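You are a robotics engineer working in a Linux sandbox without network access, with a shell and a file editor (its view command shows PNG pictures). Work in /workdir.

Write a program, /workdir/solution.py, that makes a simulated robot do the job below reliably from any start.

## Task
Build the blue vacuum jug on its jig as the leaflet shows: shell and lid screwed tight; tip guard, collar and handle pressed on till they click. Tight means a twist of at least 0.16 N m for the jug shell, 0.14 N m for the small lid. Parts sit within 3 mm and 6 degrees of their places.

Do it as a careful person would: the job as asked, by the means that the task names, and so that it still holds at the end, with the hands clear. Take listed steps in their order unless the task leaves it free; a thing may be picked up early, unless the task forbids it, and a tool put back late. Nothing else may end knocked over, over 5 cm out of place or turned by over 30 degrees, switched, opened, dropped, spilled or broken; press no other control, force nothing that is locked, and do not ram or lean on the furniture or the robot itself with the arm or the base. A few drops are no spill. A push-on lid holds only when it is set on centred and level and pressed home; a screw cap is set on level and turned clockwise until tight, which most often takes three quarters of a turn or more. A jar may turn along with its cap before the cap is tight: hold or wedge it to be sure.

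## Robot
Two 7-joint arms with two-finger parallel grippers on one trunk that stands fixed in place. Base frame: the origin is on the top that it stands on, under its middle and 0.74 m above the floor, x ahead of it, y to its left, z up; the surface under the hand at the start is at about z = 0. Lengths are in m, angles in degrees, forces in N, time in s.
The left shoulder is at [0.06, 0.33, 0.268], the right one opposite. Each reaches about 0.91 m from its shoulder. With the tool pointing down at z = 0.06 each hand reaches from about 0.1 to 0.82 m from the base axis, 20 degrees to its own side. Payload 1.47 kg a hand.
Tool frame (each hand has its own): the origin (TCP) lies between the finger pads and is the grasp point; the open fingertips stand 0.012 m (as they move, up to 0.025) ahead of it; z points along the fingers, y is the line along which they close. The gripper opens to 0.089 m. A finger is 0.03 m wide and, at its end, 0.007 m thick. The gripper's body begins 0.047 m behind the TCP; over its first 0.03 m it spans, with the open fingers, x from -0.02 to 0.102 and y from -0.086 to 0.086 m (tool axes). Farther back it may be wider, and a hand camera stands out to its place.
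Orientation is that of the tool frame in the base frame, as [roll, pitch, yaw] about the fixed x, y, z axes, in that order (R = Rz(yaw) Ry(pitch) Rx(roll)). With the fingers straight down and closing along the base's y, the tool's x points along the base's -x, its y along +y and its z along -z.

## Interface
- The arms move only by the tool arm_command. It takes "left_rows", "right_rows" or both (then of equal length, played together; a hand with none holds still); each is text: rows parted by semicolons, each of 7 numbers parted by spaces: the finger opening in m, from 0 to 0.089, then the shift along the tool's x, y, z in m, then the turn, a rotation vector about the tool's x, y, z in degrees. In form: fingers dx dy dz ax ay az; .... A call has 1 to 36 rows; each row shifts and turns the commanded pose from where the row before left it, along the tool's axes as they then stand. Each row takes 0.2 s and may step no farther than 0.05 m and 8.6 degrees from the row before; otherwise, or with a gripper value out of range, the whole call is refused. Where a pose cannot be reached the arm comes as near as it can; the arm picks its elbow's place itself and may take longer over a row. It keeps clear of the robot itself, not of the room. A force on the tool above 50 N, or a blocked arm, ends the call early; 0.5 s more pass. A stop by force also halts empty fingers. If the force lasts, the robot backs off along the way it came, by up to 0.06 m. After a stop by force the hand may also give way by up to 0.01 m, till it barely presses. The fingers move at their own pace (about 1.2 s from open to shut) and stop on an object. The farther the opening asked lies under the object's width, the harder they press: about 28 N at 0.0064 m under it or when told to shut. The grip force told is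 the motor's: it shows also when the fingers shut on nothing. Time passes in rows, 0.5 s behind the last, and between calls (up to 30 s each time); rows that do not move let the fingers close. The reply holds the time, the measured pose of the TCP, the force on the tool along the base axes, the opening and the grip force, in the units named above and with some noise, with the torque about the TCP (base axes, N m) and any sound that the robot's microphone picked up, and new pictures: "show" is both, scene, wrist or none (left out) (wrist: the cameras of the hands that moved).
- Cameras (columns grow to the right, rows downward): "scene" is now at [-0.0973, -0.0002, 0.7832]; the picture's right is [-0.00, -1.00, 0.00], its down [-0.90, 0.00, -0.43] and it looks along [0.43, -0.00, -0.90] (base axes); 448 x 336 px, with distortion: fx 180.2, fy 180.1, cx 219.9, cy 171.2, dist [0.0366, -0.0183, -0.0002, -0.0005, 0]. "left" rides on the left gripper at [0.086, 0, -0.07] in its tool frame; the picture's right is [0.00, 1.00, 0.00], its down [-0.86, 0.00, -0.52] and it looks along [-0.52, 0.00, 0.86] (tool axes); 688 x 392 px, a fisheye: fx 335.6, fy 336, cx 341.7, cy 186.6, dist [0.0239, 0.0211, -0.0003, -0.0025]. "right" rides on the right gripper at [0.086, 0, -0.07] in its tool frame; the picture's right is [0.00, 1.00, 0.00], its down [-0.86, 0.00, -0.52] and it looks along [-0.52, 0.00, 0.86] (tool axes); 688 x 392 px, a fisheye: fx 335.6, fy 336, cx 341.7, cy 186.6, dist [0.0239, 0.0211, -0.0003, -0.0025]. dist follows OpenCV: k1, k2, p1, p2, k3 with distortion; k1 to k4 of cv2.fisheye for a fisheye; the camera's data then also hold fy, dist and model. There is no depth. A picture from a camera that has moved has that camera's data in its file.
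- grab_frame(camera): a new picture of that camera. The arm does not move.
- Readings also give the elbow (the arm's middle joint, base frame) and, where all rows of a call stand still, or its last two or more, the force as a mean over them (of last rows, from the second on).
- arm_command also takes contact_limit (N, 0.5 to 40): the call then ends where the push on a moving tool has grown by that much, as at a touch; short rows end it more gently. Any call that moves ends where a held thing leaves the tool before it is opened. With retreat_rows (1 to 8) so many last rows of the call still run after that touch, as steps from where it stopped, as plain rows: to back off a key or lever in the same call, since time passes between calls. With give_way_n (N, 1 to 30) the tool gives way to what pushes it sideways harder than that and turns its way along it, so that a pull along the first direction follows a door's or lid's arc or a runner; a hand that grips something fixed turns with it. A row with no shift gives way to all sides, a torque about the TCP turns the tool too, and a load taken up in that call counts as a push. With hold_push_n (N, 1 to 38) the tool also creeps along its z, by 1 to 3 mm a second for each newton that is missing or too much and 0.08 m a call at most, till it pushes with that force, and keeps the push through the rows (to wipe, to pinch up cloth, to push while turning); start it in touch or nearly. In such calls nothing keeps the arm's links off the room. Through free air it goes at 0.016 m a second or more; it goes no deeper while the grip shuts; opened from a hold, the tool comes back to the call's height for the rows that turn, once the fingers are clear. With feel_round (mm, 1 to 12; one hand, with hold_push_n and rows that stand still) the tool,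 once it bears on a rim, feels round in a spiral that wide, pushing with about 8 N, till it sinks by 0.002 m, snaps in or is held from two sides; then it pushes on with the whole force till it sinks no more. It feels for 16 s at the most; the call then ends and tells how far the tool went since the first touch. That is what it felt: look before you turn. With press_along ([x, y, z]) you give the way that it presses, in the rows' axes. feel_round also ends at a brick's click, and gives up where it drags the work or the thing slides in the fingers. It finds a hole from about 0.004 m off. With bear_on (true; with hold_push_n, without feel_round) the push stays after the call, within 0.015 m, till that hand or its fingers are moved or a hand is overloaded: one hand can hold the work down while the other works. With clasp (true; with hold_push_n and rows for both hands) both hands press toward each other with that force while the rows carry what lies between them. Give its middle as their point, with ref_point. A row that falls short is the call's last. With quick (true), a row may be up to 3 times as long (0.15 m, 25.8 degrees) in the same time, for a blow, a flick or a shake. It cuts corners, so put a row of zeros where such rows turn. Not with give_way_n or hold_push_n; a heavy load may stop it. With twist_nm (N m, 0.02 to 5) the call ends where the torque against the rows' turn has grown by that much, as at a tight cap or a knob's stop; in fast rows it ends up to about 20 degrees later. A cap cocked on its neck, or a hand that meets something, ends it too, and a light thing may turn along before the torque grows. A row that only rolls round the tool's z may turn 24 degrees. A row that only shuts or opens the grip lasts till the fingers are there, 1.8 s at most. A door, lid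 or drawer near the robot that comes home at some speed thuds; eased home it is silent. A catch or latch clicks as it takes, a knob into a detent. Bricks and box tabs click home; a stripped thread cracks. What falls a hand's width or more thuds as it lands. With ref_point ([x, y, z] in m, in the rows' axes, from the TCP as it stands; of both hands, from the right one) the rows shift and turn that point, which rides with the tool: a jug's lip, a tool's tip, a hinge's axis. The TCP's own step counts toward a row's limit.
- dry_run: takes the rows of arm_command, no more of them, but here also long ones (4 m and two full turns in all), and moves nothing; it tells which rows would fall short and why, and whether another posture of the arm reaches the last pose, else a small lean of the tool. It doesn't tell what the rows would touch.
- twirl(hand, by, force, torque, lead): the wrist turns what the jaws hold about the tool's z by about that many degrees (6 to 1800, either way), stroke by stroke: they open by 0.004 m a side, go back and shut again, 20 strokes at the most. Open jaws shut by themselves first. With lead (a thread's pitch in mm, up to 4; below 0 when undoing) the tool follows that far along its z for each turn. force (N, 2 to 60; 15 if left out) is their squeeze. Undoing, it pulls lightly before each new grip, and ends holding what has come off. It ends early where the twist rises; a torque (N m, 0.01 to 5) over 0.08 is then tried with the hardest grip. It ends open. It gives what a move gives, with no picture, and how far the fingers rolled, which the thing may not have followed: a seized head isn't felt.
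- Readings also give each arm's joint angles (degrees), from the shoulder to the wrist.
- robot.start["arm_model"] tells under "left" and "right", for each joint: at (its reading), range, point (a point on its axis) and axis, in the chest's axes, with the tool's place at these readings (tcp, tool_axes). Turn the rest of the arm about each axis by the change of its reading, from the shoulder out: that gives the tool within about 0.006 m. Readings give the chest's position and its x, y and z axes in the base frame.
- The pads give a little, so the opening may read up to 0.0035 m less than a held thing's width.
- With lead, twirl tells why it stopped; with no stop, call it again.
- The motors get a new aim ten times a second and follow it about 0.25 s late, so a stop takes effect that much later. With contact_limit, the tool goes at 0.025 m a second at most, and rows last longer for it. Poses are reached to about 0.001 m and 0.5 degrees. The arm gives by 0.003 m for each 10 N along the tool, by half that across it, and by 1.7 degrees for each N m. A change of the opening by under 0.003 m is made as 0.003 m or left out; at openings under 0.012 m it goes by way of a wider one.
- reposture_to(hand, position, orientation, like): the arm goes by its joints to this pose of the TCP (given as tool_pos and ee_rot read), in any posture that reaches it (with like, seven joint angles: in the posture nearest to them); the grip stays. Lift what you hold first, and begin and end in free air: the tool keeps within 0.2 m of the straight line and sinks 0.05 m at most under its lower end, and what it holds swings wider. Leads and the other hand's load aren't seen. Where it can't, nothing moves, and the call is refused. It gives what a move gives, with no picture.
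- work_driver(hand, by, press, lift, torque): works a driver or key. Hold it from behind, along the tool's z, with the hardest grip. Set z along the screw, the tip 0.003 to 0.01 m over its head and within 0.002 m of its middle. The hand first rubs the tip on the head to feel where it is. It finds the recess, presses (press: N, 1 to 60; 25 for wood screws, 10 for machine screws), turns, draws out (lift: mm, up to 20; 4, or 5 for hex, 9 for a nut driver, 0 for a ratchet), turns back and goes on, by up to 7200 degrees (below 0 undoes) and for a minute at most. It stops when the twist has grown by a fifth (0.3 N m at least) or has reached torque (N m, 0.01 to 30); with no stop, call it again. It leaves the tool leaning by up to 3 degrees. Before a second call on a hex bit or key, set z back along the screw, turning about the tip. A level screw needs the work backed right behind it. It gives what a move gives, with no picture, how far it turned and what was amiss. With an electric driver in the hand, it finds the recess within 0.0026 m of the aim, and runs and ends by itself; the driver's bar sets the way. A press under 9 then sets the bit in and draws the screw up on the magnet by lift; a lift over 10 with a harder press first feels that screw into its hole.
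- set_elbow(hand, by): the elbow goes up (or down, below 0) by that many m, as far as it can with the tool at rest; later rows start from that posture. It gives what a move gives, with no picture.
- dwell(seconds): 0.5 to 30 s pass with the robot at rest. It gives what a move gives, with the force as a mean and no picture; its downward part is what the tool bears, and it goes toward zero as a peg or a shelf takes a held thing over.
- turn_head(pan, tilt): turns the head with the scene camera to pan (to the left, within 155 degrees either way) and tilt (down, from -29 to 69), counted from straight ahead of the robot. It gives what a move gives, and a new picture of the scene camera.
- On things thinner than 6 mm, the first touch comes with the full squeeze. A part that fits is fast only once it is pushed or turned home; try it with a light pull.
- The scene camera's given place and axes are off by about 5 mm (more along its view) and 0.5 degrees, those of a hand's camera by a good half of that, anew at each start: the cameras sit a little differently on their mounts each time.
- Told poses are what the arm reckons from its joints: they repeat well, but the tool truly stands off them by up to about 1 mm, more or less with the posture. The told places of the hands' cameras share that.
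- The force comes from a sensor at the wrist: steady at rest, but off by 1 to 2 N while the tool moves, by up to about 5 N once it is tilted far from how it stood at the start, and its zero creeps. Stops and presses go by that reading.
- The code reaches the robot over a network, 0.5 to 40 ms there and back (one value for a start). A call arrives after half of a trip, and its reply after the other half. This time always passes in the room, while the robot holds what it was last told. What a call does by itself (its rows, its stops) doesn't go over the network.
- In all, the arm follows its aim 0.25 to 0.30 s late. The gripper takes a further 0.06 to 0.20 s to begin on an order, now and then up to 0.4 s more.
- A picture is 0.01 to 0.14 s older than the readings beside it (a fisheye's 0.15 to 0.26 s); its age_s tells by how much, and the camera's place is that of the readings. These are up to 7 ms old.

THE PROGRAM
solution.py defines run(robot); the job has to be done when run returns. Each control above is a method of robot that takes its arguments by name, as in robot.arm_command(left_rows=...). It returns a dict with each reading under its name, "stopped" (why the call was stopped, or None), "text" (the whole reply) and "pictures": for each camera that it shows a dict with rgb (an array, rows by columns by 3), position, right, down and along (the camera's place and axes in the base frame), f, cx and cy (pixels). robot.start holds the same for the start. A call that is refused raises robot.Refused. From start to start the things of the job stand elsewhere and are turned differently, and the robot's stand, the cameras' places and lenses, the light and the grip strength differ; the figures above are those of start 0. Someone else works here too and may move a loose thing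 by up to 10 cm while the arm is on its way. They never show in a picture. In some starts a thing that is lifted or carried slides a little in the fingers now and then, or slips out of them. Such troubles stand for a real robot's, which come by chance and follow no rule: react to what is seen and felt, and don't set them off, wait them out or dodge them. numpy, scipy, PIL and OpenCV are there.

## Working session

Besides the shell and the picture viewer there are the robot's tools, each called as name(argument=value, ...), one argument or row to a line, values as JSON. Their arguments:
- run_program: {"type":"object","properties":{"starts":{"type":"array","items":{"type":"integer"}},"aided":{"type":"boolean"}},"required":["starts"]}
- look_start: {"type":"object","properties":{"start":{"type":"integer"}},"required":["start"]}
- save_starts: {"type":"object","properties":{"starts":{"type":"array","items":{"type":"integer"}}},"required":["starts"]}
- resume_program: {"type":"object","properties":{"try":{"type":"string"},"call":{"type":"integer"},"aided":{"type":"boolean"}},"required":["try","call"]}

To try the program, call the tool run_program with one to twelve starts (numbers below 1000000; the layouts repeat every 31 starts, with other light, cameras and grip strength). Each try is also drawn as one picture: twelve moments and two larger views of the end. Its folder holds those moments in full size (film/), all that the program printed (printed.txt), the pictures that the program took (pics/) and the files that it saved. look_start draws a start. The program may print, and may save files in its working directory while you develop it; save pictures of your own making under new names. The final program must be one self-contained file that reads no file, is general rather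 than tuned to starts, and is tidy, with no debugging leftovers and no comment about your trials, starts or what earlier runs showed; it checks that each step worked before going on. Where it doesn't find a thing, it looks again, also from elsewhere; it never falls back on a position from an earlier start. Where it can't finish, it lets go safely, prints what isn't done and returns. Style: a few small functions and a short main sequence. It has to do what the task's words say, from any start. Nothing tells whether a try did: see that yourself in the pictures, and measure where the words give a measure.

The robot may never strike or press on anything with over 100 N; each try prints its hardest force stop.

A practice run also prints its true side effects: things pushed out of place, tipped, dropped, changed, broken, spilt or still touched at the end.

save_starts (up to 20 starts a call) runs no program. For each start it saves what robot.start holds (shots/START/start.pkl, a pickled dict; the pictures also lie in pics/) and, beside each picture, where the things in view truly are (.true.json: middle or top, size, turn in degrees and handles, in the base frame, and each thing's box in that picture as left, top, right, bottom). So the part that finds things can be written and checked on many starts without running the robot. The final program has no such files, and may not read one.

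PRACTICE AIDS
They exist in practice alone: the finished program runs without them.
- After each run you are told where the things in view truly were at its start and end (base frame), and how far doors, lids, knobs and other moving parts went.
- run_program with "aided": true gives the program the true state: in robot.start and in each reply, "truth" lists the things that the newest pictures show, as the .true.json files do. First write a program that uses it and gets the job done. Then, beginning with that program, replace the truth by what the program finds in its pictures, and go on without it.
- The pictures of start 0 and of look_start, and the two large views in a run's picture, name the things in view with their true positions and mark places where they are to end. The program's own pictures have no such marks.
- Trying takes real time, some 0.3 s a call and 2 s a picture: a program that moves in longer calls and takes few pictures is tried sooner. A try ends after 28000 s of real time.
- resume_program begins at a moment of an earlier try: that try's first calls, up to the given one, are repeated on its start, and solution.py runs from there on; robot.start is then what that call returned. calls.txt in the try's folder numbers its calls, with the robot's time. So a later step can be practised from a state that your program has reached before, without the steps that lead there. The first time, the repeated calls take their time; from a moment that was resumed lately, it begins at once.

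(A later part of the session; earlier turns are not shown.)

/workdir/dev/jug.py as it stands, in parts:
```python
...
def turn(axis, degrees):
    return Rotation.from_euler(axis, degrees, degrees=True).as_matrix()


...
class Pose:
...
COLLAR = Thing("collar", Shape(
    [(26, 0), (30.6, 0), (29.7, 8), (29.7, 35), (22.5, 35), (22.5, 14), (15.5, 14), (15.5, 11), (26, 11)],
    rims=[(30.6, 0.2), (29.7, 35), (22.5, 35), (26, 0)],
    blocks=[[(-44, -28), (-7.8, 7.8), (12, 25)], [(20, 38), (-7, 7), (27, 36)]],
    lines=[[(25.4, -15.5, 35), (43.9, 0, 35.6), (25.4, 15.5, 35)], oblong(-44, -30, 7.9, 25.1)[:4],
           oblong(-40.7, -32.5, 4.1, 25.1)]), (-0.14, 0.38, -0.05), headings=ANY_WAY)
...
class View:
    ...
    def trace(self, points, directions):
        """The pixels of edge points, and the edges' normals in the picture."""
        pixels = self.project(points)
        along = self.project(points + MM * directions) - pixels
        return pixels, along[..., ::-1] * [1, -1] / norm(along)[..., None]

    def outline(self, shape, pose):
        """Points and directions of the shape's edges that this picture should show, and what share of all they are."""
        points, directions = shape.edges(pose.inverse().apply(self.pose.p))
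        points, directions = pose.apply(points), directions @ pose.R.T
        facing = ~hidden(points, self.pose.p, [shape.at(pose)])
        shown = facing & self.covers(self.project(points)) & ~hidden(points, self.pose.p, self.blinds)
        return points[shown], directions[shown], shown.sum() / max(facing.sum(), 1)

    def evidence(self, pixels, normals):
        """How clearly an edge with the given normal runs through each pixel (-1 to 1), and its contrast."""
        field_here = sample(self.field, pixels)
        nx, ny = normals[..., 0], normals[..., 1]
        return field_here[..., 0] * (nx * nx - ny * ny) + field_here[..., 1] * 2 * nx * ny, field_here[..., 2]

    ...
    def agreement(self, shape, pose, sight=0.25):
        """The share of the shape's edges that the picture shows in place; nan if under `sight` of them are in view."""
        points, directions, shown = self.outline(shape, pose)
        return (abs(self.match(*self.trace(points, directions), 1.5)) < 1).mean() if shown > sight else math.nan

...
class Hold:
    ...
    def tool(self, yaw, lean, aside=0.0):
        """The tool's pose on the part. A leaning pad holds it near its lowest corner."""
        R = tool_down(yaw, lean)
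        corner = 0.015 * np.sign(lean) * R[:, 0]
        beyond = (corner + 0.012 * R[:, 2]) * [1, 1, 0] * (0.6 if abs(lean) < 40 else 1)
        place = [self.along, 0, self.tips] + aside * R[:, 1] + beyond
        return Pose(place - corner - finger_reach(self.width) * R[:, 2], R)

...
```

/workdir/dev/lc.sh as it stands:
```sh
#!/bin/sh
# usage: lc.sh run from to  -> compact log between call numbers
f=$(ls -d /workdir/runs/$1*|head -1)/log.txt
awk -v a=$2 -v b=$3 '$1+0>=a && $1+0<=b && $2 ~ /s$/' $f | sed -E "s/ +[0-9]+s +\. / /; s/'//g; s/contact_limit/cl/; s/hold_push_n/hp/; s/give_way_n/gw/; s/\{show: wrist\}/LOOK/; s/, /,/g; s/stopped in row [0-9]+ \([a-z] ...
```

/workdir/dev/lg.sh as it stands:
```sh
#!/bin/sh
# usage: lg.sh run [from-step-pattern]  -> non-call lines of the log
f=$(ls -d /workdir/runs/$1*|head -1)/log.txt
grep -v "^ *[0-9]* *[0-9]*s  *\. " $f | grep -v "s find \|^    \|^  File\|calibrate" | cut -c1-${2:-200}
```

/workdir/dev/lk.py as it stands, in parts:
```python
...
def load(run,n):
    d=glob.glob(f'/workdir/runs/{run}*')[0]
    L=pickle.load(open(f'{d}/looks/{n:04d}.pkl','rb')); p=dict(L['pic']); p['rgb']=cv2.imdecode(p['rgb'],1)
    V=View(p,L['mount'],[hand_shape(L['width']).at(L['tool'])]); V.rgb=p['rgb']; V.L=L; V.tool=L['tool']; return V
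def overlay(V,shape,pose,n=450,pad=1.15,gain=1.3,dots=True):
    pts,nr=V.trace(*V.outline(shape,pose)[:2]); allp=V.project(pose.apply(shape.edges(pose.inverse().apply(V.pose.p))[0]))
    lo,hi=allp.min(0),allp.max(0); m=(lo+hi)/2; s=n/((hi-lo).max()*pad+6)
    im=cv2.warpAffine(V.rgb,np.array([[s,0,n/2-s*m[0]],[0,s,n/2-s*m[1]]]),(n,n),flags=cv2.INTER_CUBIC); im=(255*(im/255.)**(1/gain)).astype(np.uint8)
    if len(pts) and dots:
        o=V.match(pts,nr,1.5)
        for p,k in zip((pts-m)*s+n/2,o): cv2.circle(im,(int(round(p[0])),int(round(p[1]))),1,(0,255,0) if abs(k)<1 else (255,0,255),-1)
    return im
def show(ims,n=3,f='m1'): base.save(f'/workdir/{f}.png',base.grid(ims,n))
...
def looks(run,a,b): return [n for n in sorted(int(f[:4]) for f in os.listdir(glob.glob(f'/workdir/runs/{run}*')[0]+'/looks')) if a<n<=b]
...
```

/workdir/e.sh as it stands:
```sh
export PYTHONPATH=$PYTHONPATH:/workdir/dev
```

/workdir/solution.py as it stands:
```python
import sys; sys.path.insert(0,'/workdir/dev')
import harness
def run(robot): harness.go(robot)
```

```bash
cd /workdir; . ./e.sh; sh dev/lg.sh 069_start225 170 | tail -22; sh dev/lc.sh 069_start225 105 130 170
```

```text
110  432s restage shell True [220.  190.2   0. ] t0.0 y60.0
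117  454s PRINT moving the cushion to a free place
117  454s take cushion left lean 35 rest 0 0 cost 1.2 [  6. -17.   0. 163.   4.  70.   4.]
120  461s restage TROUBLE there is no way to it []
120  461s PRINT base cap: there is no way to it
120  470s PRINT moving the cushion to a free place
120  470s take cushion left lean 35 rest 0 0 cost 1.2 [-22. -20.  30. 162.  12.  71.  -5.]
123  476s restage TROUBLE there is no way to it []
123  476s PRINT base cap: there is no way to it
123  483s PRINT moving the cushion to a free place
123  483s take cushion left lean 35 rest 0 0 cost 1.2 [ 34. -20. -30. 163.  -5.  70.  12.]
126  489s restage TROUBLE there is no way to it []
126  489s PRINT base cap: there is no way to it
126  489s Traceback (most recent call last):
jug.Trouble: there is no way to it

During handling of the above exception, another exception occurred:

Traceback (most recent call last):
SystemError: dev abort

126  489s END
105 arm r 1 200.3 [0.2181,0.1804,0.187] [179.8,-71.0,80.3] q2.2 F [0.5,-1.8,-0.7] M [0.1,0.04,0.06] w 0.0507 21.4 
106 arm r 3 {cl: 6} 201.9 [0.2179,0.1803,0.162] [179.8,-70.9,80.3] q0.7 F [0.6,-1.7,-0.7] M [0.1,0.06,0.08] w 0.0507 22.0 
107 arm r 6 {cl: 4} 203.8 [0.2181,0.1813,0.1478] [179.9,-71.2,80.2] q-0.1 F [0.8,-1.7,0.0] M [0.12,0.06,0.08] w 0.0507 21.3 ["TOUCH
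107 428s lower 0.5
108 arm r 2 205.2 [0.2184,0.1803,0.1479] [179.9,-71.2,80.2] q-0.1 F [0.6,-1.8,0.2] M [0.08,0.06,0.07] w 0.06 0.0 
109 arm r 3 206.4 [0.2165,0.1694,0.1511] [179.9,-71.2,80.1] q-0.2 F [0.4,-1.8,-0.2] M [0.13,0.04,0.05] w 0.06 0.1 
110 arm r 3 207.6 [0.2087,0.1267,0.1665] [179.9,-71.2,80.2] q-0.6 F [0.4,-1.7,0.1] M [0.09,0.05,0.05] w 0.06 0.0 
110 432s restage shell True [220. 190.2 0. ] t0.0 y60.0
111 rep r 1 208.8 [0.2792,0.1265,0.2173] [-179.9,-71.3,79.9] q7.8 F [0.4,-1.8,-0.2] M [0.13,0.04,0.06] w 0.06 0.2 
112 rep r 1 210.0 [0.4085,0.0753,0.2184] [165.0,-57.8,75.5] q6.2 F [0.8,-1.9,-0.5] M [0.21,0.05,0.15] w 0.06 0.0 
113 rep r 1 211.3 [0.5018,-0.0255,0.2348] [162.2,-45.8,59.3] q-3.0 F [0.8,-1.5,-0.6] M [0.17,0.06,0.12] w 0.06 0.1 
114 rep r 1 212.7 [0.5369,-0.1482,0.2618] [163.5,-34.5,40.4] q0.1 F [0.4,-0.5,-0.7] M [0.08,0.01,0.02] w 0.06 0.0 
115 rep r 1 214.1 [0.5096,-0.2593,0.292] [167.7,-23.2,23.1] q-1.9 F [0.2,0.0,-0.5] M [0.0,0.01,-0.03] w 0.06 0.0 
116 rep r 1 215.4 [0.4334,-0.3332,0.3246] [173.2,-11.8,9.3] q-4.2 F [0.0,0.3,-0.4] M [-0.04,0.0,-0.03] w 0.06 0.1 
117 rep r 1 216.6 [0.3301,-0.3601,0.3594] [179.9,-0.1,-0.1] q-6.0 F [-0.1,0.1,-0.3] M [-0.02,-0.01,-0.02] w 0.06 0.0 
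117 454s PRINT moving the cushion to a free place
117 454s take cushion left lean 35 rest 0 0 cost 1.2 [ 6. -17. 0. 163. 4. 70. 4.]
118 arm l 2 221.5 [0.3301,0.36,0.3598] [-179.8,-0.1,-0.2] q-6.2 F [0.3,-0.8,0.3] M [0.11,0.05,0.0] w 0.0481 0.1 
119 rep l 1 223.0 [0.2007,0.3015,0.0806] [-180.0,35.1,-0.3] q3.5 F [0.6,-1.6,0.3] M [0.19,0.05,-0.14] w 0.0481 0.0 
120 rep l 1 224.6 [0.3299,0.3597,0.3606] [-179.9,0.0,0.0] q-6.1 F [0.2,-0.8,0.1] M [0.11,0.04,-0.01] w 0.0481 0.0 
120 461s restage TROUBLE there is no way to it []
120 461s PRINT base cap: there is no way to it
120 470s PRINT moving the cushion to a free place
120 470s take cushion left lean 35 rest 0 0 cost 1.2 [-22. -20. 30. 162. 12. 71. -5.]
121 arm l 2 228.7 [0.3299,0.3599,0.36] [-179.9,0.2,0.0] q-6.1 F [0.1,-0.9,0.1] M [0.12,0.02,-0.01] w 0.0477 0.1 
122 rep l 1 230.1 [0.2003,0.3018,0.0807] [180.0,35.0,0.2] q-4.0 F [0.6,-1.0,0.2] M [0.12,0.07,-0.1] w 0.0481 0.0 
123 rep l 1 232.4 [0.3303,0.3596,0.3591] [179.8,0.1,0.1] q-6.1 F [0.0,-0.8,0.1] M [0.11,0.0,0.0] w 0.0477 0.0 
123 476s restage TROUBLE there is no way to it []
123 476s PRINT base cap: there is no way to it
123 483s PRINT moving the cushion to a free place
123 483s take cushion left lean 35 rest 0 0 cost 1.2 [ 34. -20. -30. 163. -5. 70. 12.]
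124 arm l 2 237.1 [0.3295,0.3601,0.3601] [179.8,0.1,0.2] q-6.2 F [0.3,-0.8,-0.1] M [0.11,0.05,-0.01] w 0.0481 0.0 
125 rep l 1 238.7 [0.2001,0.3022,0.0805] [-179.9,34.9,0.0] q11.4 F [0.9,-1.0,-0.2] M [0.12,0.13,-0.09] w 0.0477 0.0 
126 rep l 1 240.4 [0.3294,0.3599,0.3603] [-179.9,0.0,0.0] q-6.1 F [0.2,-0.5,-0.3] M [0.07,0.02,0.0] w 0.0481 0.0 
126 489s restage TROUBLE there is no way to it []
126 489s PRINT base cap: there is no way to it
126 489s Traceback (most recent call last):
126 489s END
```

```bash
cd /workdir; . ./e.sh; sh dev/lg.sh 069_start310 170 | awk '/STEP trim/{p=1} p' | head -60
```

```text
346 1110s === STEP trim ring
346 1113s take trim ring left lean 0 rest 0 0 cost 0.0 [  29.   33.   60.  119.  -38.   50. -129.]
349 1119s    REFUSED reposture_to [0.17408098723896617, -0.16763343533364242, 0.20066596490742092] [  22.   17.   60.  110.  -17.   62. -151.] it found no way there; noth
355 1129s    REFUSED reposture_to [0.10408098723896639, -0.16763343533364247, 0.08066596490742078] [ 29.  33.  60. 119. -38.  50. 141.] it found no way there; nothing mov
358 1133s PRINT trim ring: there is no way to it
358 1135s take trim ring left lean 0 rest 0 0 cost 0.0 [ 56.  20.  30. 121. -15.  43. 125.]
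361 1141s    REFUSED reposture_to [0.104080987238966, -0.16763343533364236, 0.08066596490742092] [ 56.  20.  30. 121. -15.  43. 125.] it found no way there; nothing moved
363 1145s PRINT trim ring: there is no way to it
363 1149s PRINT moving the trim ring to a free place
363 1149s take trim ring left lean 20 rest 0 0 cost 0.7 [ 47.  19.  30. 125.  17.  38. -98.]
365 1155s    REFUSED reposture_to [0.12239435989768727, -0.16096791279684347, 0.2009315141219634] [ 46.   6.  30. 118.  20.  57. -96.] it found no way there; nothing move
371 1163s close_look trim ring [0.82, 0.81] [ 103.9 -167.8    0. ] t0.0 y0.0 | err [0.9 0.2 0.1] truth t0 y-49.0
375 1168s close_look trim ring [0.72, 0.81] [ 103.9 -168.1    0. ] t0.0 y0.0 | err [ 0.9 -0.1  0.1] truth t0 y-49.0
386 1188s refit trim ring [0.44, 0.6, 0.61] moved [-0.4 -0.1  0.1] [ 0.  0. -0.] | err [-0.   0.3 -0.5] truth t0 y-139.0
389 1194s lower 0.2
392 1197s restage trim ring True [220. 140.   0.] t0.0 y-90.0
394 1201s take trim ring right lean 0 rest 0 0 cost 0.0 [ 71.  17.   0. 122.  -0.  41.   1.]
398 1209s close_look trim ring [0.71, 0.66] [220.  139.5   0. ] t0.0 y-90.0 | err [-0.   0.5  0.1] truth t0 y-139.0
402 1215s close_look trim ring [0.89, 0.76] [220.  139.7   0. ] t0.0 y-90.0 | err [-0.   0.7  0.1] truth t0 y-139.0
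411 1232s refit trim ring [0.55, 0.58, 0.58] moved [-0.  0. -0.] [ 0.  0. -0.] | err [-0.   0.2 -0.9] truth t0 y-169.0
411 1232s line_up [0.95] [279.5 -89.7 144. ] t0.0 y-120.0 shift [-0.3  0.1  0. ]
413 1235s lower 0.6
415 1253s lower 0.0
419 1259s inspect trim ring False [0.85] [ 2.2 -1.8 -3.2] t0.7 y-0.0 | err [-2.1 -0.7 -3.1] truth t0 y-169.0
419 1259s PRINT trim ring: it is not seen in its place
433 1285s scan trim ring at [ 0.28 -0.09  0.16] h0.04 [0.56, 0.54, 0.54, 0.53] [279.  -88.9 144.3] t1.3 y11.1 | err [0.  1.  0.5] truth t0 y-169.0
446 1311s scan trim ring at [ 0.28 -0.09  0.14] h0.015 [0.55, 0.54, 0.54, 0.54] [279.3 -88.9 143.6] t3.5 y-80.4 | err [ 0.2  1.  -0.2] truth t0 y-169.0
448 1317s recover trim ring [279.3 -88.9 143.6] t3.5 y-107.1
448 1317s === STEP collar
448 1317s take collar right lean 0 rest 0 0 cost 0.0 [  8. -28.   0. 166.  -0.  41. -20.]
452 1324s close_look collar [0.31, 0.66] [ 326.8 -293.4    0. ] t0.0 y27.5 | err [0.8 0.6 0. ] truth t0 y28.0
456 1331s close_look collar [0.55, 0.6] [ 326.4 -293.3    0. ] t0.0 y27.5 | err [0.4 0.7 0. ] truth t0 y28.0
467 1357s refit collar [0.62, 0.62, 0.66] moved [ 0. -0. -0.] [ 0.  -0.   7.5] | err [0.3 0.2 1. ] truth t0 y-90.0
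467 1357s line_up [0.95] [279.5 -89.4 149. ] t0.0 y-90.0 shift [-0.3  0.3  0. ]
469 1367s lower 0.3
481 1405s inspect collar False [0.7] [-0.5  1.1 -1. ] t0.7 y8.3 | err [ 0.4  0.1 -1. ] truth t0 y-82.0
481 1405s PRINT the collar is fast, though the picture does not show it quite in its place
483 1409s === STEP handle
483 1409s take handle right lean 0 rest 0 0 cost 0.0 [ -2. -20.   0. 143.  -0.  57.  88.]
487 1416s close_look handle [0.93, 0.97] [ 415.4 -350.8    0. ] t0.0 y90.0 | err [0.4 0.2 0.5] truth t0 y90.0
491 1421s close_look handle [0.96, 0.97] [ 415.5 -350.8    0. ] t0.0 y90.0 | err [0.5 0.2 0.5] truth t0 y90.0
501 1441s refit handle [0.61, 0.74, 0.78] moved [ 0.1 -0.2  0.1] [-0.  0. -0.] | err [-0.2 -0.2  0.7] truth t0 y-90.0
501 1441s line_up [0.96] [280.1 -32.3  68. ] t0.0 y-90.0 shift [0.3 0.2 0. ]
504 1452s lower 9.8
508 1462s lower 9.5
512 1473s lower 9.4
516 1484s lower 9.7
520 1494s lower 9.7
524 1505s lower 9.4
528 1516s lower 9.5
532 1528s lower 9.4
536 1542s lower 9.4
540 1553s lower 9.5
544 1564s lower 9.4
548 1575s lower 9.5
552 1586s lower 9.4
556 1597s lower 9.5
560 1608s lower 9.6
564 1618s lower 9.5
568 1628s lower 9.6
```

```bash
cd /workdir; . ./e.sh; for r in 065 066 067; do echo == $r; cat runs/${r}_start225/printed.txt | cut -c1-420 | head -24; done; cat runs/067_start225/solution.py | head -40
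```

```text
== 065
{'stopped': None, 'text': 'every row is in reach', 'every row is in reach': ''}
{'stopped': None, 'text': 'every row is in reach', 'every row is in reach': ''}
{'stopped': None, 'text': 'every row is in reach', 'every row is in reach': ''}
== 066
every row is in reach
t: 239.3
left_tool_pos: [0.1813, 0.303, 0.0366]
left_ee_rot: [-179.8, 35.0, 0.2]
left_force: [0.5, -1.5, -0.1]
left_moment: [0.17, 0.07, -0.13]
left_grip_width: 0.0348
left_gripper_force: 4.5
left_joint angles: [5.6, -11.2, 1.0, 167.7, 4.6, 58.4, 3.1]
left_elbow: [0.0549, 0.33, 0.5659]
left joints allow a turn about the tool's z of: [180.0, -180.0]
chest position: [0.0, 0.0001, 0.268]
chest axes: [[1.0, 0.0, 0.0], [0.0, 1.0, 0.0], [0.0, 0.0, 1.0]]
head pan, tilt: [4.7, 58.7]
every row is in reach
t: 240.7
left_tool_pos: [0.1963, 0.3033, 0.0427]
left_ee_rot: [-179.8, 35.0, 0.2]
left_force: [0.8, -1.4, -0.3]
left_moment: [0.15, 0.12, -0.12]
left_grip_width: 0.0348
left_gripper_force: 4.4
left_joint angles: [5.3, -9.9, 0.8, 164.8, 4.1, 60.1, 3.0]
left_elbow: [0.061, 0.3289, 0.5659]
== 067
{'stopped': None, 'text': "left hand would fall short: row 3, 4 (row 3: the arm would meet the robot's body; short by 0.004 m and 0.0 degrees; no clear posture reaches the last pose from here; it does with the tool turned by [0.0, -15.0, 0.0] degrees about the base axes)", 'left hand would fall short': "row 3, 4 (row 3: the arm would meet the robot's body; short by 0.004 m and 0.0 degrees; no clear posture reaches th
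{'stopped': None, 'text': "left hand would fall short: row 1 (row 1: the arm would meet the robot's body; short by 0.054 m and 0.0 degrees; no clear posture reaches the last pose from here; it does with the tool turned by [17.0, -21.0, -12.0] degrees about the base axes)", 'left hand would fall short': "row 1 (row 1: the arm would meet the robot's body; short by 0.054 m and 0.0 degrees; no clear posture reaches the l
None t: 239.1
left_tool_pos: [0.1659, 0.3031, 0.038]
left_ee_rot: [-179.8, 35.0, 0.2]
left_force: [0.5, -1.4, -0.3]
left_moment: [0.17, 0.09, -0.13]
left_grip_width: 0.0348
left_gripper_force: 4.2
left_joint angles: [5.9, -14.8, 1.2, 170.6, 5.0, 59.0, 3.2]
left_elbow: [0.0359, 0.3312, 0.5649]
left hand out of reach, approached as far as the arm can: row 3 (row 3: the arm would meet the robot's body; short by 0.004 m and 0.0 degrees)
left joints allow a turn about the tool's z of: [30.0, 0.0]
def run(robot):
    rows="; ".join(["0.033 -0.0023 0 -0.0033 0 0 0"]*4)
    print(robot.dry_run(left_rows=rows))
    print(robot.dry_run(left_rows="0.033 -0.0344 0 -0.049 0 0 0"))
    r=robot.arm_command(left_rows=rows); print(r['stopped'],'\n'.join(l for l in r['text'].split('\n') if not l.startswith(('right','chest','head'))))
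```

```bash
cd /workdir; . ./e.sh; grep -h "refit collar\|refit lid" runs/05[5-9]_*/log.txt runs/06*_*/log.txt | sed -E 's/ +/ /g' | awk '{$1="";$2="";print}' | cut -c1-150; cat dev/lk.py
```

```text
  refit lid [0.73, 0.75, 0.76] moved [ 0. -0. 0.] [0. 0. 0.] | err [-3.7 5.8 -0.5] truth t0 y120.0
  refit collar [0.59, 0.78, 0.78] moved [0.2 0.3 0.1] [-0. -0. -0.] | err [ 0.4 -1.7 0. ] truth t0 y-90.0
  refit collar [0.26, 0.76, 0.77] moved [-0. -0.8 0.4] [-0. -0. -0.] | err [-0.1 -0.6 0.6] truth t0 y-90.0
  refit collar [0.23, 0.76, 0.76] moved [-0.4 0.4 -0.4] [-0. 0. -0.] | err [-0.5 -1.5 1.2] truth t0 y-89.0
  refit lid [0.38, 0.82, 0.8] moved [-0.3 0.1 -0.4] [0. 0. 0.] | err [ 1. -7.4 0.2] truth t0 y-91.0
  refit collar [0.28, 0.82, 0.83] moved [ 0.5 -0.3 0.4] [ 0. -0. 0.] | err [ 0.6 -0.6 0.7] truth t0 y-90.0
  refit lid [0.75, 0.76, 0.76] moved [ 0. 0. -0.] [-0. -0. -0.] | err [-0.1 -7.1 -1. ] truth t0 y-89.0
  refit lid [0.79, 0.8, 0.8] moved [ 0. 0. -0.] [ 0. -0. 0.] | err [ 3.1 -6.3 -0.2] truth t0 y-60.0
  refit collar [0.69, 0.86, 0.87] moved [-0.4 0.2 0.1] [-0. -0. 0.] | err [ 0.5 -0.8 0.2] truth t0 y-90.0
  refit lid [0.67, 0.79, 0.78] moved [-0. -0. 0.] [-0. -0. -0.] | err [ 0.1 -8.2 -0.1] truth t0 y-88.0
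  refit collar [0.81, 0.82, 0.82] moved [ 0. -0. -0.] [0. 0. 0.] | err [ 0.8 -1.1 0.1] truth t0 y-89.0
  refit lid [0.58, 0.65, 0.65] moved [0. 0. 0.] [-0. -0. -0.] | err [ 0.7 -7.9 -0. ] truth t0 y-84.0
  refit lid [0.36, 0.77, 0.78] moved [0.3 0. 0.5] [ 0. -0. -0.] | err [-6.8 0.2 -1. ] truth t0 y-179.0
  refit collar [0.83, 0.84, 0.83] moved [-0. 0. 0.] [-0. -0. -0.] | err [0.2 0.9 0.8] truth t0 y118.0
  refit collar [0.58, 0.81, 0.81] moved [-0. -0.1 0.5] [ 0. 0. -0.] | err [-0. 0.1 0.4] truth t0 y119.0
  refit collar [0.21, 0.68, 0.7] moved [-0.2 -0.9 -0.1] [ 0. -0. -0.] | err [-0.8 -0.8 0.1] truth t0 y-90.0
  refit lid [0.24, 0.81, 0.79] moved [0.2 0.7 0.5] [-0. 0. 0.] | err [-0.2 -6.5 -0.6] truth t0 y-90.0
  refit collar [0.32, 0.87, 0.86] moved [0. 0.2 0.7] [ 0. -0.1 -0. ] | err [-0.3 0.8 0.1] truth t0 y118.0
  refit collar [0.33, 0.67, 0.7] moved [ 0.7 -0.3 0.3] [-0. -0. -0.] | err [-0.8 -1.4 -0.1] truth t0 y-90.0
  refit lid [0.45, 0.77, 0.77] moved [-0.1 -0.5 0.3] [ 0. 0. -0.] | err [ 1. -7.2 -0.7] truth t0 y-90.0
  refit collar [0.78, 0.79, 0.79] moved [-0. 0. 0.] [-0. 0. -0.5] | err [ 0.8 -1.7 1.1] truth t0 y-91.0
  refit lid [0.25, 0.8, 0.8] moved [-0.6 -0.6 -0.1] [0. 0. 0.5] | err [-0.6 -7.4 0.2] truth t0 y-89.0
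  refit collar [0.69, 0.73, 0.74] moved [-0. 0. 0.] [0.9 0. 1.2] | err [0.4 1.2 0.2] truth t0 y-91.0
  refit collar [0.54, 0.86, 0.85] moved [0.2 0.2 0.5] [-0. -0. -0.5] | err [-0.6 -0. 0. ] truth t0 y-89.0
  refit lid [0.65, 0.8, 0.81] moved [-0.1 0.3 -0.3] [ 0. -0. 0.] | err [-0.6 -8. 0.5] truth t0 y-90.0
  refit collar [0.3, 0.8, 0.81] moved [-0.3 0.6 -0. ] [ 0. -0. 0.5] | err [ 0.7 -0.6 0.1] truth t0 y-91.0
  refit lid [0.59, 0.78, 0.78] moved [-0.2 0.3 0.2] [-0. -0. 0.] | err [-0.2 -7.7 -0.9] truth t0 y-90.0
  refit collar [0.63, 0.81, 0.81] moved [ 0.2 0.3 -0. ] [-0. -0. 0.] | err [ 0.2 -0.5 -0.2] truth t0 y-90.0
  refit lid [0.88, 0.92, 0.92] moved [ 0. 0. -0.] [0. 0. 0.] | err [ 0.4 -7.2 -0.2] truth t0 y-90.0
  refit collar [0.61, 0.7, 0.73] moved [ 0.4 0.1 -0.1] [-0. -0. -0.] | err [ 0.5 -1.1 1. ] truth t0 y-89.0
  refit lid [0.38, 0.93, 0.92] moved [-0.2 -0.5 -0.1] [ 0. 0. -0.] | err [ 0.8 -6.8 -0.1] truth t0 y-89.0
  refit collar [0.37, 0.67, 0.67] moved [-0.2 0.4 -0.4] [ 0. 0. -0.] | err [ 0.3 -1.2 0.6] truth t0 y-89.0
  refit lid [0.13, 0.75, 0.75] moved [-0.6 -0.1 -0.5] [-0. -0. 0.] | err [-1.2 -7.2 0.4] truth t0 y-90.0
  refit collar [0.34, 0.8, 0.8] moved [-0.6 -0.5 -0.1] [ 0. 0. -0.5] | err [ 0.5 -0.8 0.3] truth t0 y-89.0
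  refit lid [0.57, 0.81, 0.81] moved [-0.2 -0.3 -0.2] [ 0. 0. -1.] | err [-1.3 -8. -0.9] truth t0 y-90.0
  refit collar [0.56, 0.77, 0.77] moved [ 0.1 0.4 -0.2] [-0. -0. -3.] | err [-1. -1. 0.] truth t0 y-86.0
  refit lid [0.54, 0.61, 0.56] moved [ 0. 0. -0.] [ 0. -0. 4.5] | err [-1. -6.5 -0.2] truth t1 y-95.0
  refit collar [0.79, 0.86, 0.85] moved [ 0. -0. -0.] [ 0. -0. 0.] | err [-0.5 -1.5 -0.2] truth t0 y-89.0
  refit lid [0.44, 0.82, 0.85] moved [0.4 0.1 0.4] [-0. -0. 0.] | err [-0.1 -6.8 -1.3] truth t0 y-89.0
  refit collar [0.47, 0.77, 0.76] moved [ 0.5 0.4 -0. ] [0. 0. 0.] | err [ 0.3 -0.4 0.6] truth t0 y-88.0
  refit collar [0.74, 0.86, 0.87] moved [ 0.2 -0.1 0.3] [-0. 0. -0.5] | err [-0.4 -0.9 0.1] truth t0 y-90.0
  refit lid [0.74, 0.82, 0.82] moved [ 0. -0. -0.] [-0. 0. 0.5] | err [-0.3 -7.1 -0.1] truth t0 y-90.0
  refit lid [0.66, 0.82, 0.83] moved [-0.1 0.3 -0.1] [-0.3 -0. -0.4] | err [-7. -0. -0.6] truth t0 y-180.0
  refit collar [0.88, 0.9, 0.9] moved [0. 0. 0.] [ 0. -0. 0.] | err [-0.1 -0.4 0.2] truth t0 y118.0
  refit collar [0.16, 0.18, 0.74] moved [-2. -0. 1.3] [-2.3 1.2 -3.3] | err [ 0.6 0.7 -0.7] truth t90 y50.0
  refit collar [0.41, 0.42, 0.82] moved [-1.5 0.3 0.9] [ 1.2 4.6 -0.9] | err [-1.3 -2.4 -0.3] truth t3 y-149.0
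  refit collar [0.69, 0.79, 0.79] moved [0. 0. 0.] [-0. -0. -0.5] | err [ 0.2 -1.6 0.2] truth t0 y-89.0
  refit lid [0.51, 0.69, 0.68] moved [0.4 0. 0.1] [ 0. 0. -1.] | err [ 0. -7. -0.5] truth t0 y-90.0
  refit collar [0.53, 0.84, 0.82] moved [-0.1 -0.3 0.4] [-0. -0. 0.] | err [0.8 0.4 0.8] truth t0 y-86.0
  refit collar [0.49, 0.84, 0.88] moved [ 0.4 -0.3 -0.2] [ 0. -0. -0.] | err [-0.1 -1.6 0.2] truth t0 y-91.0
  refit lid [0.77, 0.84, 0.84] moved [0. 0. 0.] [ 0. -0. -0.5] | err [-0.3 -8.7 0.2] truth t0 y-90.0
  refit collar [0.78, 0.81, 0.8] moved [0. 0. 0.] [-0. -0. 0.5] | err [0. 0.1 0.5] truth t0 y-89.0
  refit lid [0.77, 0.84, 0.86] moved [-0. -0. -0.] [-0. -0. 0.5] | err [-0.3 -7.9 -0.8] truth t0 y-90.0
  refit collar [0.64, 0.79, 0.8] moved [ 0.5 -0.1 -0.2] [-0. -0. 0.5] | err [ 0.1 -0.4 0.3] truth t0 y-92.0
  refit lid [0.52, 0.74, 0.69] moved [-0.4 -0. -0. ] [ 0. 0. -0.5] | err [ 0.2 -7.1 -0.4] truth t0 y-89.0
  refit collar [0.71, 0.81, 0.8] moved [-0. -0. 0.] [-0. 0. 0.5] | err [ 0.1 -0.9 0.4] truth t0 y-91.0
  refit lid [0.36, 0.74, 0.71] moved [0.4 0.2 0.4] [-0. -0. -1.] | err [-0.4 -8. -0.7] truth t0 y-90.0
  refit collar [0.38, 0.73, 0.73] moved [0.3 0.3 0.5] [-0. 0. -0.5] | err [-0.2 -0.2 -0.1] truth t0 y-89.0
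  refit lid [0.76, 0.86, 0.85] moved [-0. 0. 0.] [ 0. -0. 0.5] | err [ 0. -7.5 -0.1] truth t0 y-90.0
  refit collar [0.63, 0.71, 0.71] moved [ 0. -0. 0.] [ 0. 0. -0.] | err [-0.3 -0.4 0.6] truth t0 y-89.0
  refit lid [0.66, 0.79, 0.85] moved [-0.1 -0.3 0.2] [ 0. 0. -0.5] | err [-0.4 -7. -0.8] truth t0 y-90.0
  refit collar [0.82, 0.83, 0.84] moved [0. 0. 0.] [-0. -0. 0.] | err [ 0.1 -0.4 0.3] truth t0 y-90.0
  refit lid [0.28, 0.76, 0.65] moved [-0.4 1. -0.4] [-0. 0. -1.5] | err [ 0.4 -8. -0. ] truth t0 y-90.0
  refit collar [0.24, 0.78, 0.77] moved [-0.3 0.6 -0.4] [ 0. -0. 0.] | err [-0.4 -0.5 0.7] truth t0 y-90.0
  refit lid [0.35, 0.84, 0.74] moved [-0.2 -0.7 -0.2] [ 0. 0. -0.5] | err [ 0.3 -7.7 0.4] truth t0 y-90.0
  refit collar [0.59, 0.82, 0.82] moved [-0.3 0.1 -0.2] [-0. 0. 0.5] | err [-0. -1.3 0.4] truth t0 y-90.0
  refit lid [0.51, 0.81, 0.83] moved [ 0.1 -0.4 -0.1] [ 0. -0. -0.] | err [-0.5 -7.7 0.3] truth t0 y-91.0
  refit collar [0.23, 0.67, 0.63] moved [-0.9 0.1 -0.6] [-0. 0. 3.5] | err [ 1.4 -0.7 0.6] truth t0 y-93.0
  refit lid [0.8, 0.86, 0.86] moved [0. 0. 0.] [-0. 0. -0.5] | err [ 0. -6.8 -0.6] truth t0 y-90.0
  refit lid [0.38, 0.67, 0.65] moved [-0.4 0.2 -0.4] [-0.2 -0. 0.5] | err [-3.7 -7.6 0.4] truth t0 y-119.0
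  refit collar [0.27, 0.68, 0.68] moved [-1. 0.4 -0.5] [-0. -0. 0.] | err [-0.4 -0.5 0.7] truth t0 y-90.0
  refit lid [0.61, 0.85, 0.83] moved [-0.4 -0. -0. ] [ 0. 0. -0.5] | err [-0.2 -7.8 -0.2] truth t1 y-90.0
  refit collar [0.62, 0.62, 0.66] moved [ 0. -0. -0.] [ 0. -0. 7.5] | err [0.3 0.2 1. ] truth t0 y-90.0
"""view the looks saved by the harness"""
import sys,pickle,glob,os
sys.path.insert(0,'/workdir/dev')
import jug
from jug import *
import base
np.set_printoptions(precision=4,suppress=True,linewidth=170)
ALL={t.name:t for t in [*SEARCH_ORDER,HANDLE]}
def load(run,n):
    d=glob.glob(f'/workdir/runs/{run}*')[0]
    L=pickle.load(open(f'{d}/looks/{n:04d}.pkl','rb')); p=dict(L['pic']); p['rgb']=cv2.imdecode(p['rgb'],1)
    V=View(p,L['mount'],[hand_shape(L['width']).at(L['tool'])]); V.rgb=p['rgb']; V.L=L; V.tool=L['tool']; return V
def overlay(V,shape,pose,n=450,pad=1.15,gain=1.3,dots=True):
    pts,nr=V.trace(*V.outline(shape,pose)[:2]); allp=V.project(pose.apply(shape.edges(pose.inverse().apply(V.pose.p))[0]))
    lo,hi=allp.min(0),allp.max(0); m=(lo+hi)/2; s=n/((hi-lo).max()*pad+6)
    im=cv2.warpAffine(V.rgb,np.array([[s,0,n/2-s*m[0]],[0,s,n/2-s*m[1]]]),(n,n),flags=cv2.INTER_CUBIC); im=(255*(im/255.)**(1/gain)).astype(np.uint8)
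    if len(pts) and dots:
        o=V.match(pts,nr,1.5)
        for p,k in zip((pts-m)*s+n/2,o): cv2.circle(im,(int(round(p[0])),int(round(p[1]))),1,(0,255,0) if abs(k)<1 else (255,0,255),-1)
    return im
def show(ims,n=3,f='m1'): base.save(f'/workdir/{f}.png',base.grid(ims,n))
def tpose(V,name,th):
    t=V.L['truth'][name]; return Pose(np.array(t['centre'])-th.shape.height/2*UP)
def masked(run,n):
    V=load(run,n); W={ALL[k]:v for k,v in V.L['where'].items()}; built=[ALL[k] for k in V.L.get('built',[])]
    class A:
        width=V.L['width']; pose=V.tool
        def look(s,b): V.blinds+=b; return V
    c=Cell.__new__(Cell); c.where=W; c.built=built
    c.arms=[type('X',(),dict(shoulder=np.array([0.06,s,0.268]))) for s in (.33,-.33)]
    return c.masked_look(A()),c
def looks(run,a,b): return [n for n in sorted(int(f[:4]) for f in os.listdir(glob.glob(f'/workdir/runs/{run}*')[0]+'/looks')) if a<n<=b]
def full(V,shape=None,pose=None,s=0.6):
    im=(V.rgb*(0.45+0.55*V.free[...,None])).astype(np.uint8).copy()
    if shape is not None:
        pts,nr=V.trace(*V.outline(shape,pose)[:2])
        if len(pts):
            for p,k in zip(pts,V.match(pts,nr,1.5)): cv2.circle(im,(int(round(p[0])),int(round(p[1]))),0,(0,255,0) if abs(k)<1 else (255,0,255),-1)
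    return cv2.resize(im,None,fx=s,fy=s,interpolation=cv2.INTER_AREA)
```

```bash
cd /workdir; . ./e.sh; cat > /tmp/d7.py <<'E'
from lk import *
r='069_start310'; ls=looks(r,456,482); print(ls)
V0=load(r,ls[0]); V=load(r,467); nm,lp,sg=V.L['load']
pose=V.tool@lp
ims=[overlay(V0,COLLAR.shape,V0.tool@lp),overlay(V,sg,pose),overlay(V,COLLAR.shape,pose)]
show(ims)
def sc(V,shape,p):
    pts,d,_=V.outline(shape,p); return V.evidence(*V.trace(pts,d))[0].mean(), len(pts)
for a in range(-12,13,2):
    p=pose@Pose(R=turn('z',a)); print(a,np.round(sc(V,sg,p),3),np.round(sc(V,COLLAR.shape,p),3),round(V.agreement(sg,p,.1),2))
E
python /tmp/d7.py
```

```text
[459, 467, 481]
-12 [  0.561 149.   ] [  0.535 218.   ] 0.42
-10 [  0.577 151.   ] [  0.527 218.   ] 0.51
-8 [  0.602 151.   ] [  0.53 218.  ] 0.56
-6 [  0.58 149.  ] [  0.527 218.   ] 0.58
-4 [  0.591 151.   ] [  0.536 218.   ] 0.58
-2 [  0.583 151.   ] [  0.533 216.   ] 0.57
0 [  0.594 152.   ] [  0.548 217.   ] 0.62
2 [  0.595 152.   ] [  0.561 217.   ] 0.6
4 [  0.537 150.   ] [  0.55 216.  ] 0.55
6 [  0.574 151.   ] [  0.542 218.   ] 0.58
8 [  0.565 148.   ] [  0.528 217.   ] 0.54
10 [  0.546 147.   ] [  0.518 216.   ] 0.48
12 [  0.539 147.   ] [  0.536 219.   ] 0.41
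```

View /workdir/m1.png

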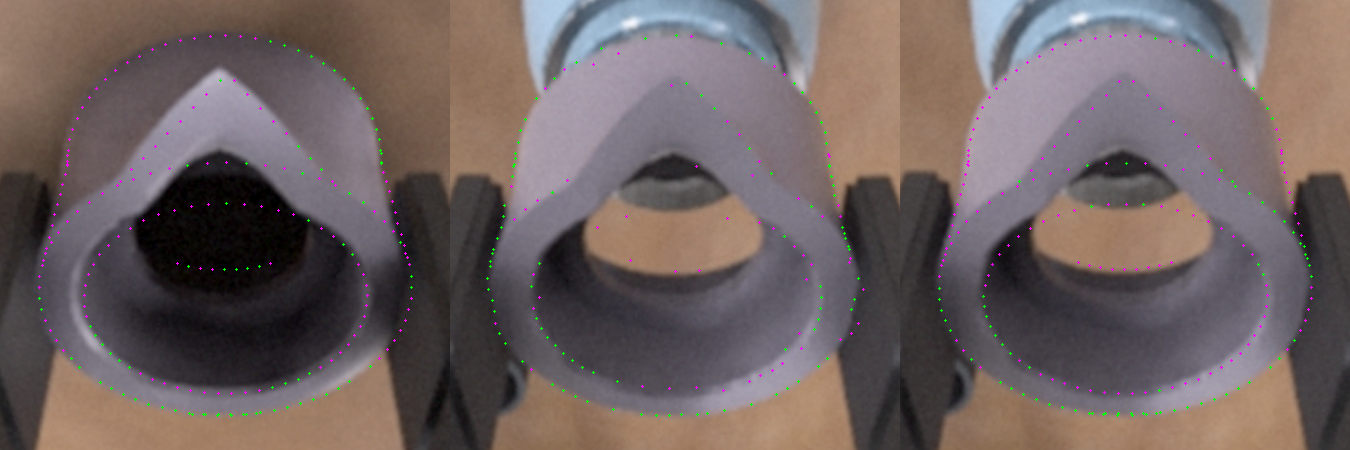

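```bash
cd /workdir; . ./e.sh; for r in runs/05[7-9]_* runs/06*_*; do [ -f $r/log.txt ] || continue; a=$(grep "inspect collar" $r/log.txt | tail -1 | sed -E 's/ +/ /g' | awk '{$1="";$2="";$3="";$4="";print}' | sed -E 's/\| err.*truth/T/'); [ -n "$a" ] || continue; b=$(awk '/STEP handle/{p=1} /STEP strainer/{p=0} p' $r/log.txt | grep " lower " | awk '{printf "%s ",$4}' | cut -c1-50); c=$(awk '/STEP handle/{p=1} p' $r/log.txt | grep "refit handle" | head -1 | sed -E 's/.*err//; s/ +/ /g'); echo "${r#runs/} $a H: $b $c"; done
```

```text
058_start125     [0.65] [-0. -1. -0.5] t0.9 y-0.4 T t0 y-89.0 H: 0.1   [ 2.1 -0.1 -0.4] truth t0 y-90.0
058_start126     [0.66] [ 0.7 -0.4 -0.1] t0.5 y-0.5 T t0 y-90.0 H: 1.4   [ 0.1 -3.1 -0.8] truth t0 y-90.0
058_start130     [0.71] [ 0.4 -0.4 -0.3] t1.0 y0.0 T t0 y-89.0 H: 0.3   [ 1. -1.1 -0.3] truth t1 y-90.0
062_start133     False [0.65] [ 3.5 -0. 0. ] t0.8 y-0.3 T t0 y-90.0 H: 10.5 10.3 1.0   [-0.1 -0.4 1. ] truth t1 y-90.0
062_start164     True [0.67] [ 2.8 -0.3 -0.3] t0.5 y-0.5 T t0 y-91.0 H: 9.5 9.5 0.3   [-0. 0.6 -0.3] truth t0 y-90.0
062_start165     True [0.7] [ 0.2 0.5 -0.3] t0.4 y-0.3 T t0 y-91.0 H: 10.7 13.7 13.7 5.0   [-1.4 -3.8 -0.2] truth t0 y-90.0
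062_start166     True [0.65] [ 0.7 -0. -0.2] t1.1 y-0.2 T t0 y-90.0 H: 0.7   [-0.4 1.9 -0.2] truth t0 y-90.0
062_start167     True [0.66] [ 0.5 0.4 -0.2] t0.0 y0.7 T t0 y-91.0 H: -0.7   [ 0. 0.5 -1.3] truth t0 y-90.0
062_start176     False [0.67] [ 3.2 -1.2 -0.7] t0.5 y-0.6 T t0 y-90.0 H: 4.1 8.0 7.8 8.0 -1.5 7.9 7.9 7.9 7.9 7.8 7.6 7.7 7  [ 0.4 -3.8 -7.5] truth t0 y-90.0
062_start179     True [0.53] [ 0.7 -0.4 -0.5] t1.1 y0.2 T t0 y-89.0 H: 0.6   [0.8 0.3 0.8] truth t0 y-90.0
062_start181     True [0.72] [-0. -0.3 -0.5] t0.2 y-0.0 T t0 y-89.0 H: 9.6 10.3 11.8 0.9   [ 0.8 -0.6 0.3] truth t1 y-90.0
062_start182     True [0.7] [-0.8 0.2 -0.8] t0.7 y0.5 T t0 y-90.0 H: 0.2   [ 0.5 -0.7 -0.3] truth t0 y-90.0
062_start183     True [0.62] [ 1.3 0.4 -0.2] t1.3 y1.3 T t0 y-89.0 H: 0.7   [-0.9 -0.6 -0. ] truth t0 y-90.0
062_start184     True [0.67] [ 0.1 0.3 -0.4] t0.3 y-0.0 T t0 y-89.0 H: 8.5 8.3 8.3 8.2 8.4 8.3 8.4 8.3 9.0 8.9 9.1 9.1 9.  [-0.3 -1.3 -1.4] truth t5 y-90.0
064_start220     True [0.62] [1.1 0.3 0.1] t1.4 y0.8 T t0 y-88.0 H:  
064_start223     True [0.63] [ 0.6 -0.2 -0.2] t1.3 y-1.2 T t0 y-90.0 H: 1.2   [ 0.7 -0.3 -0.3] truth t1 y-90.0
064_start226     True [0.58] [-0.5 -0.1 0.3] t0.9 y-1.1 T t0 y-90.0 H: 0.9   [0.7 0.5 0.9] truth t0 y-90.0
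064_start229     True [0.65] [ 0. -0.1 0.2] t0.4 y-0.1 T t0 y-91.0 H: 0.5   [-0.9 -0.7 -0.5] truth t0 y-90.0
069_start300     True [0.67] [ 0.4 -1.1 -0.3] t0.3 y0.0 T t0 y-89.0 H: 10.6 11.3 11.6 9.6 11.6 11.7 9.7 11.6 10.4 11.7 12  [-0.1 0.7 1.7] truth t0 y-90.0
069_start301     True [0.68] [ 0. -0.5 -0.6] t0.9 y-0.4 T t0 y-92.0 H: 2.0   [ 0.4 -0.3 1. ] truth t0 y-90.0
069_start302     True [0.68] [ 0.7 -0.2 0.1] t0.5 y1.2 T t0 y-90.0 H: 10.6 11.7 11.6 2.4   [0.3 0.2 1.7] truth t0 y-90.0
069_start303     True [0.66] [ 0.1 -0.9 -1.2] t1.4 y-0.3 T t0 y-89.0 H: 0.2   [ 0.3 -0.1 -0.3] truth t0 y-90.0
069_start304     True [0.58] [2.3 1.1 1.2] t1.2 y1.8 T t0 y-89.0 H: 0.7   [-0.3 1.1 -8.6] truth t4 y-90.0
069_start305     True [0.66] [-0.5 0.4 0.1] t0.5 y-0.2 T t0 y-90.0 H: -0.7   [-0.4 0.8 -1.3] truth t0 y-90.0
069_start306     True [0.67] [-0.2 0.6 -0.4] t0.7 y0.5 T t0 y-90.0 H: 0.6   [-0.3 -0.6 0.2] truth t0 y-90.0
069_start307     True [0.68] [-0.7 -0.8 -0.7] t0.3 y0.0 T t0 y-90.0 H: 8.8 0.8   [-0.6 0.6 0.4] truth t1 y-90.0
069_start308     True [0.7] [-0.4 -0.2 -0.8] t0.6 y-0.1 T t0 y-89.0 H: 0.4   [ 0.7 -0.5 -0.3] truth t0 y-90.0
069_start309     True [0.67] [ 0.3 -0.3 -0.6] t0.5 y-0.6 T t0 y-90.0 H: 0.9   [-0.3 0. 0.1] truth t0 y-90.0
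069_start310     False [0.7] [-0.5 1.1 -1. ] t0.7 y8.3 T t0 y-82.0 H: 9.8 9.5 9.4 9.7 9.7 9.4 9.5 9.4 9.4 9.5 9.4 9.5 9.  [-0.2 -0.2 0.7] truth t0 y-90.0
```

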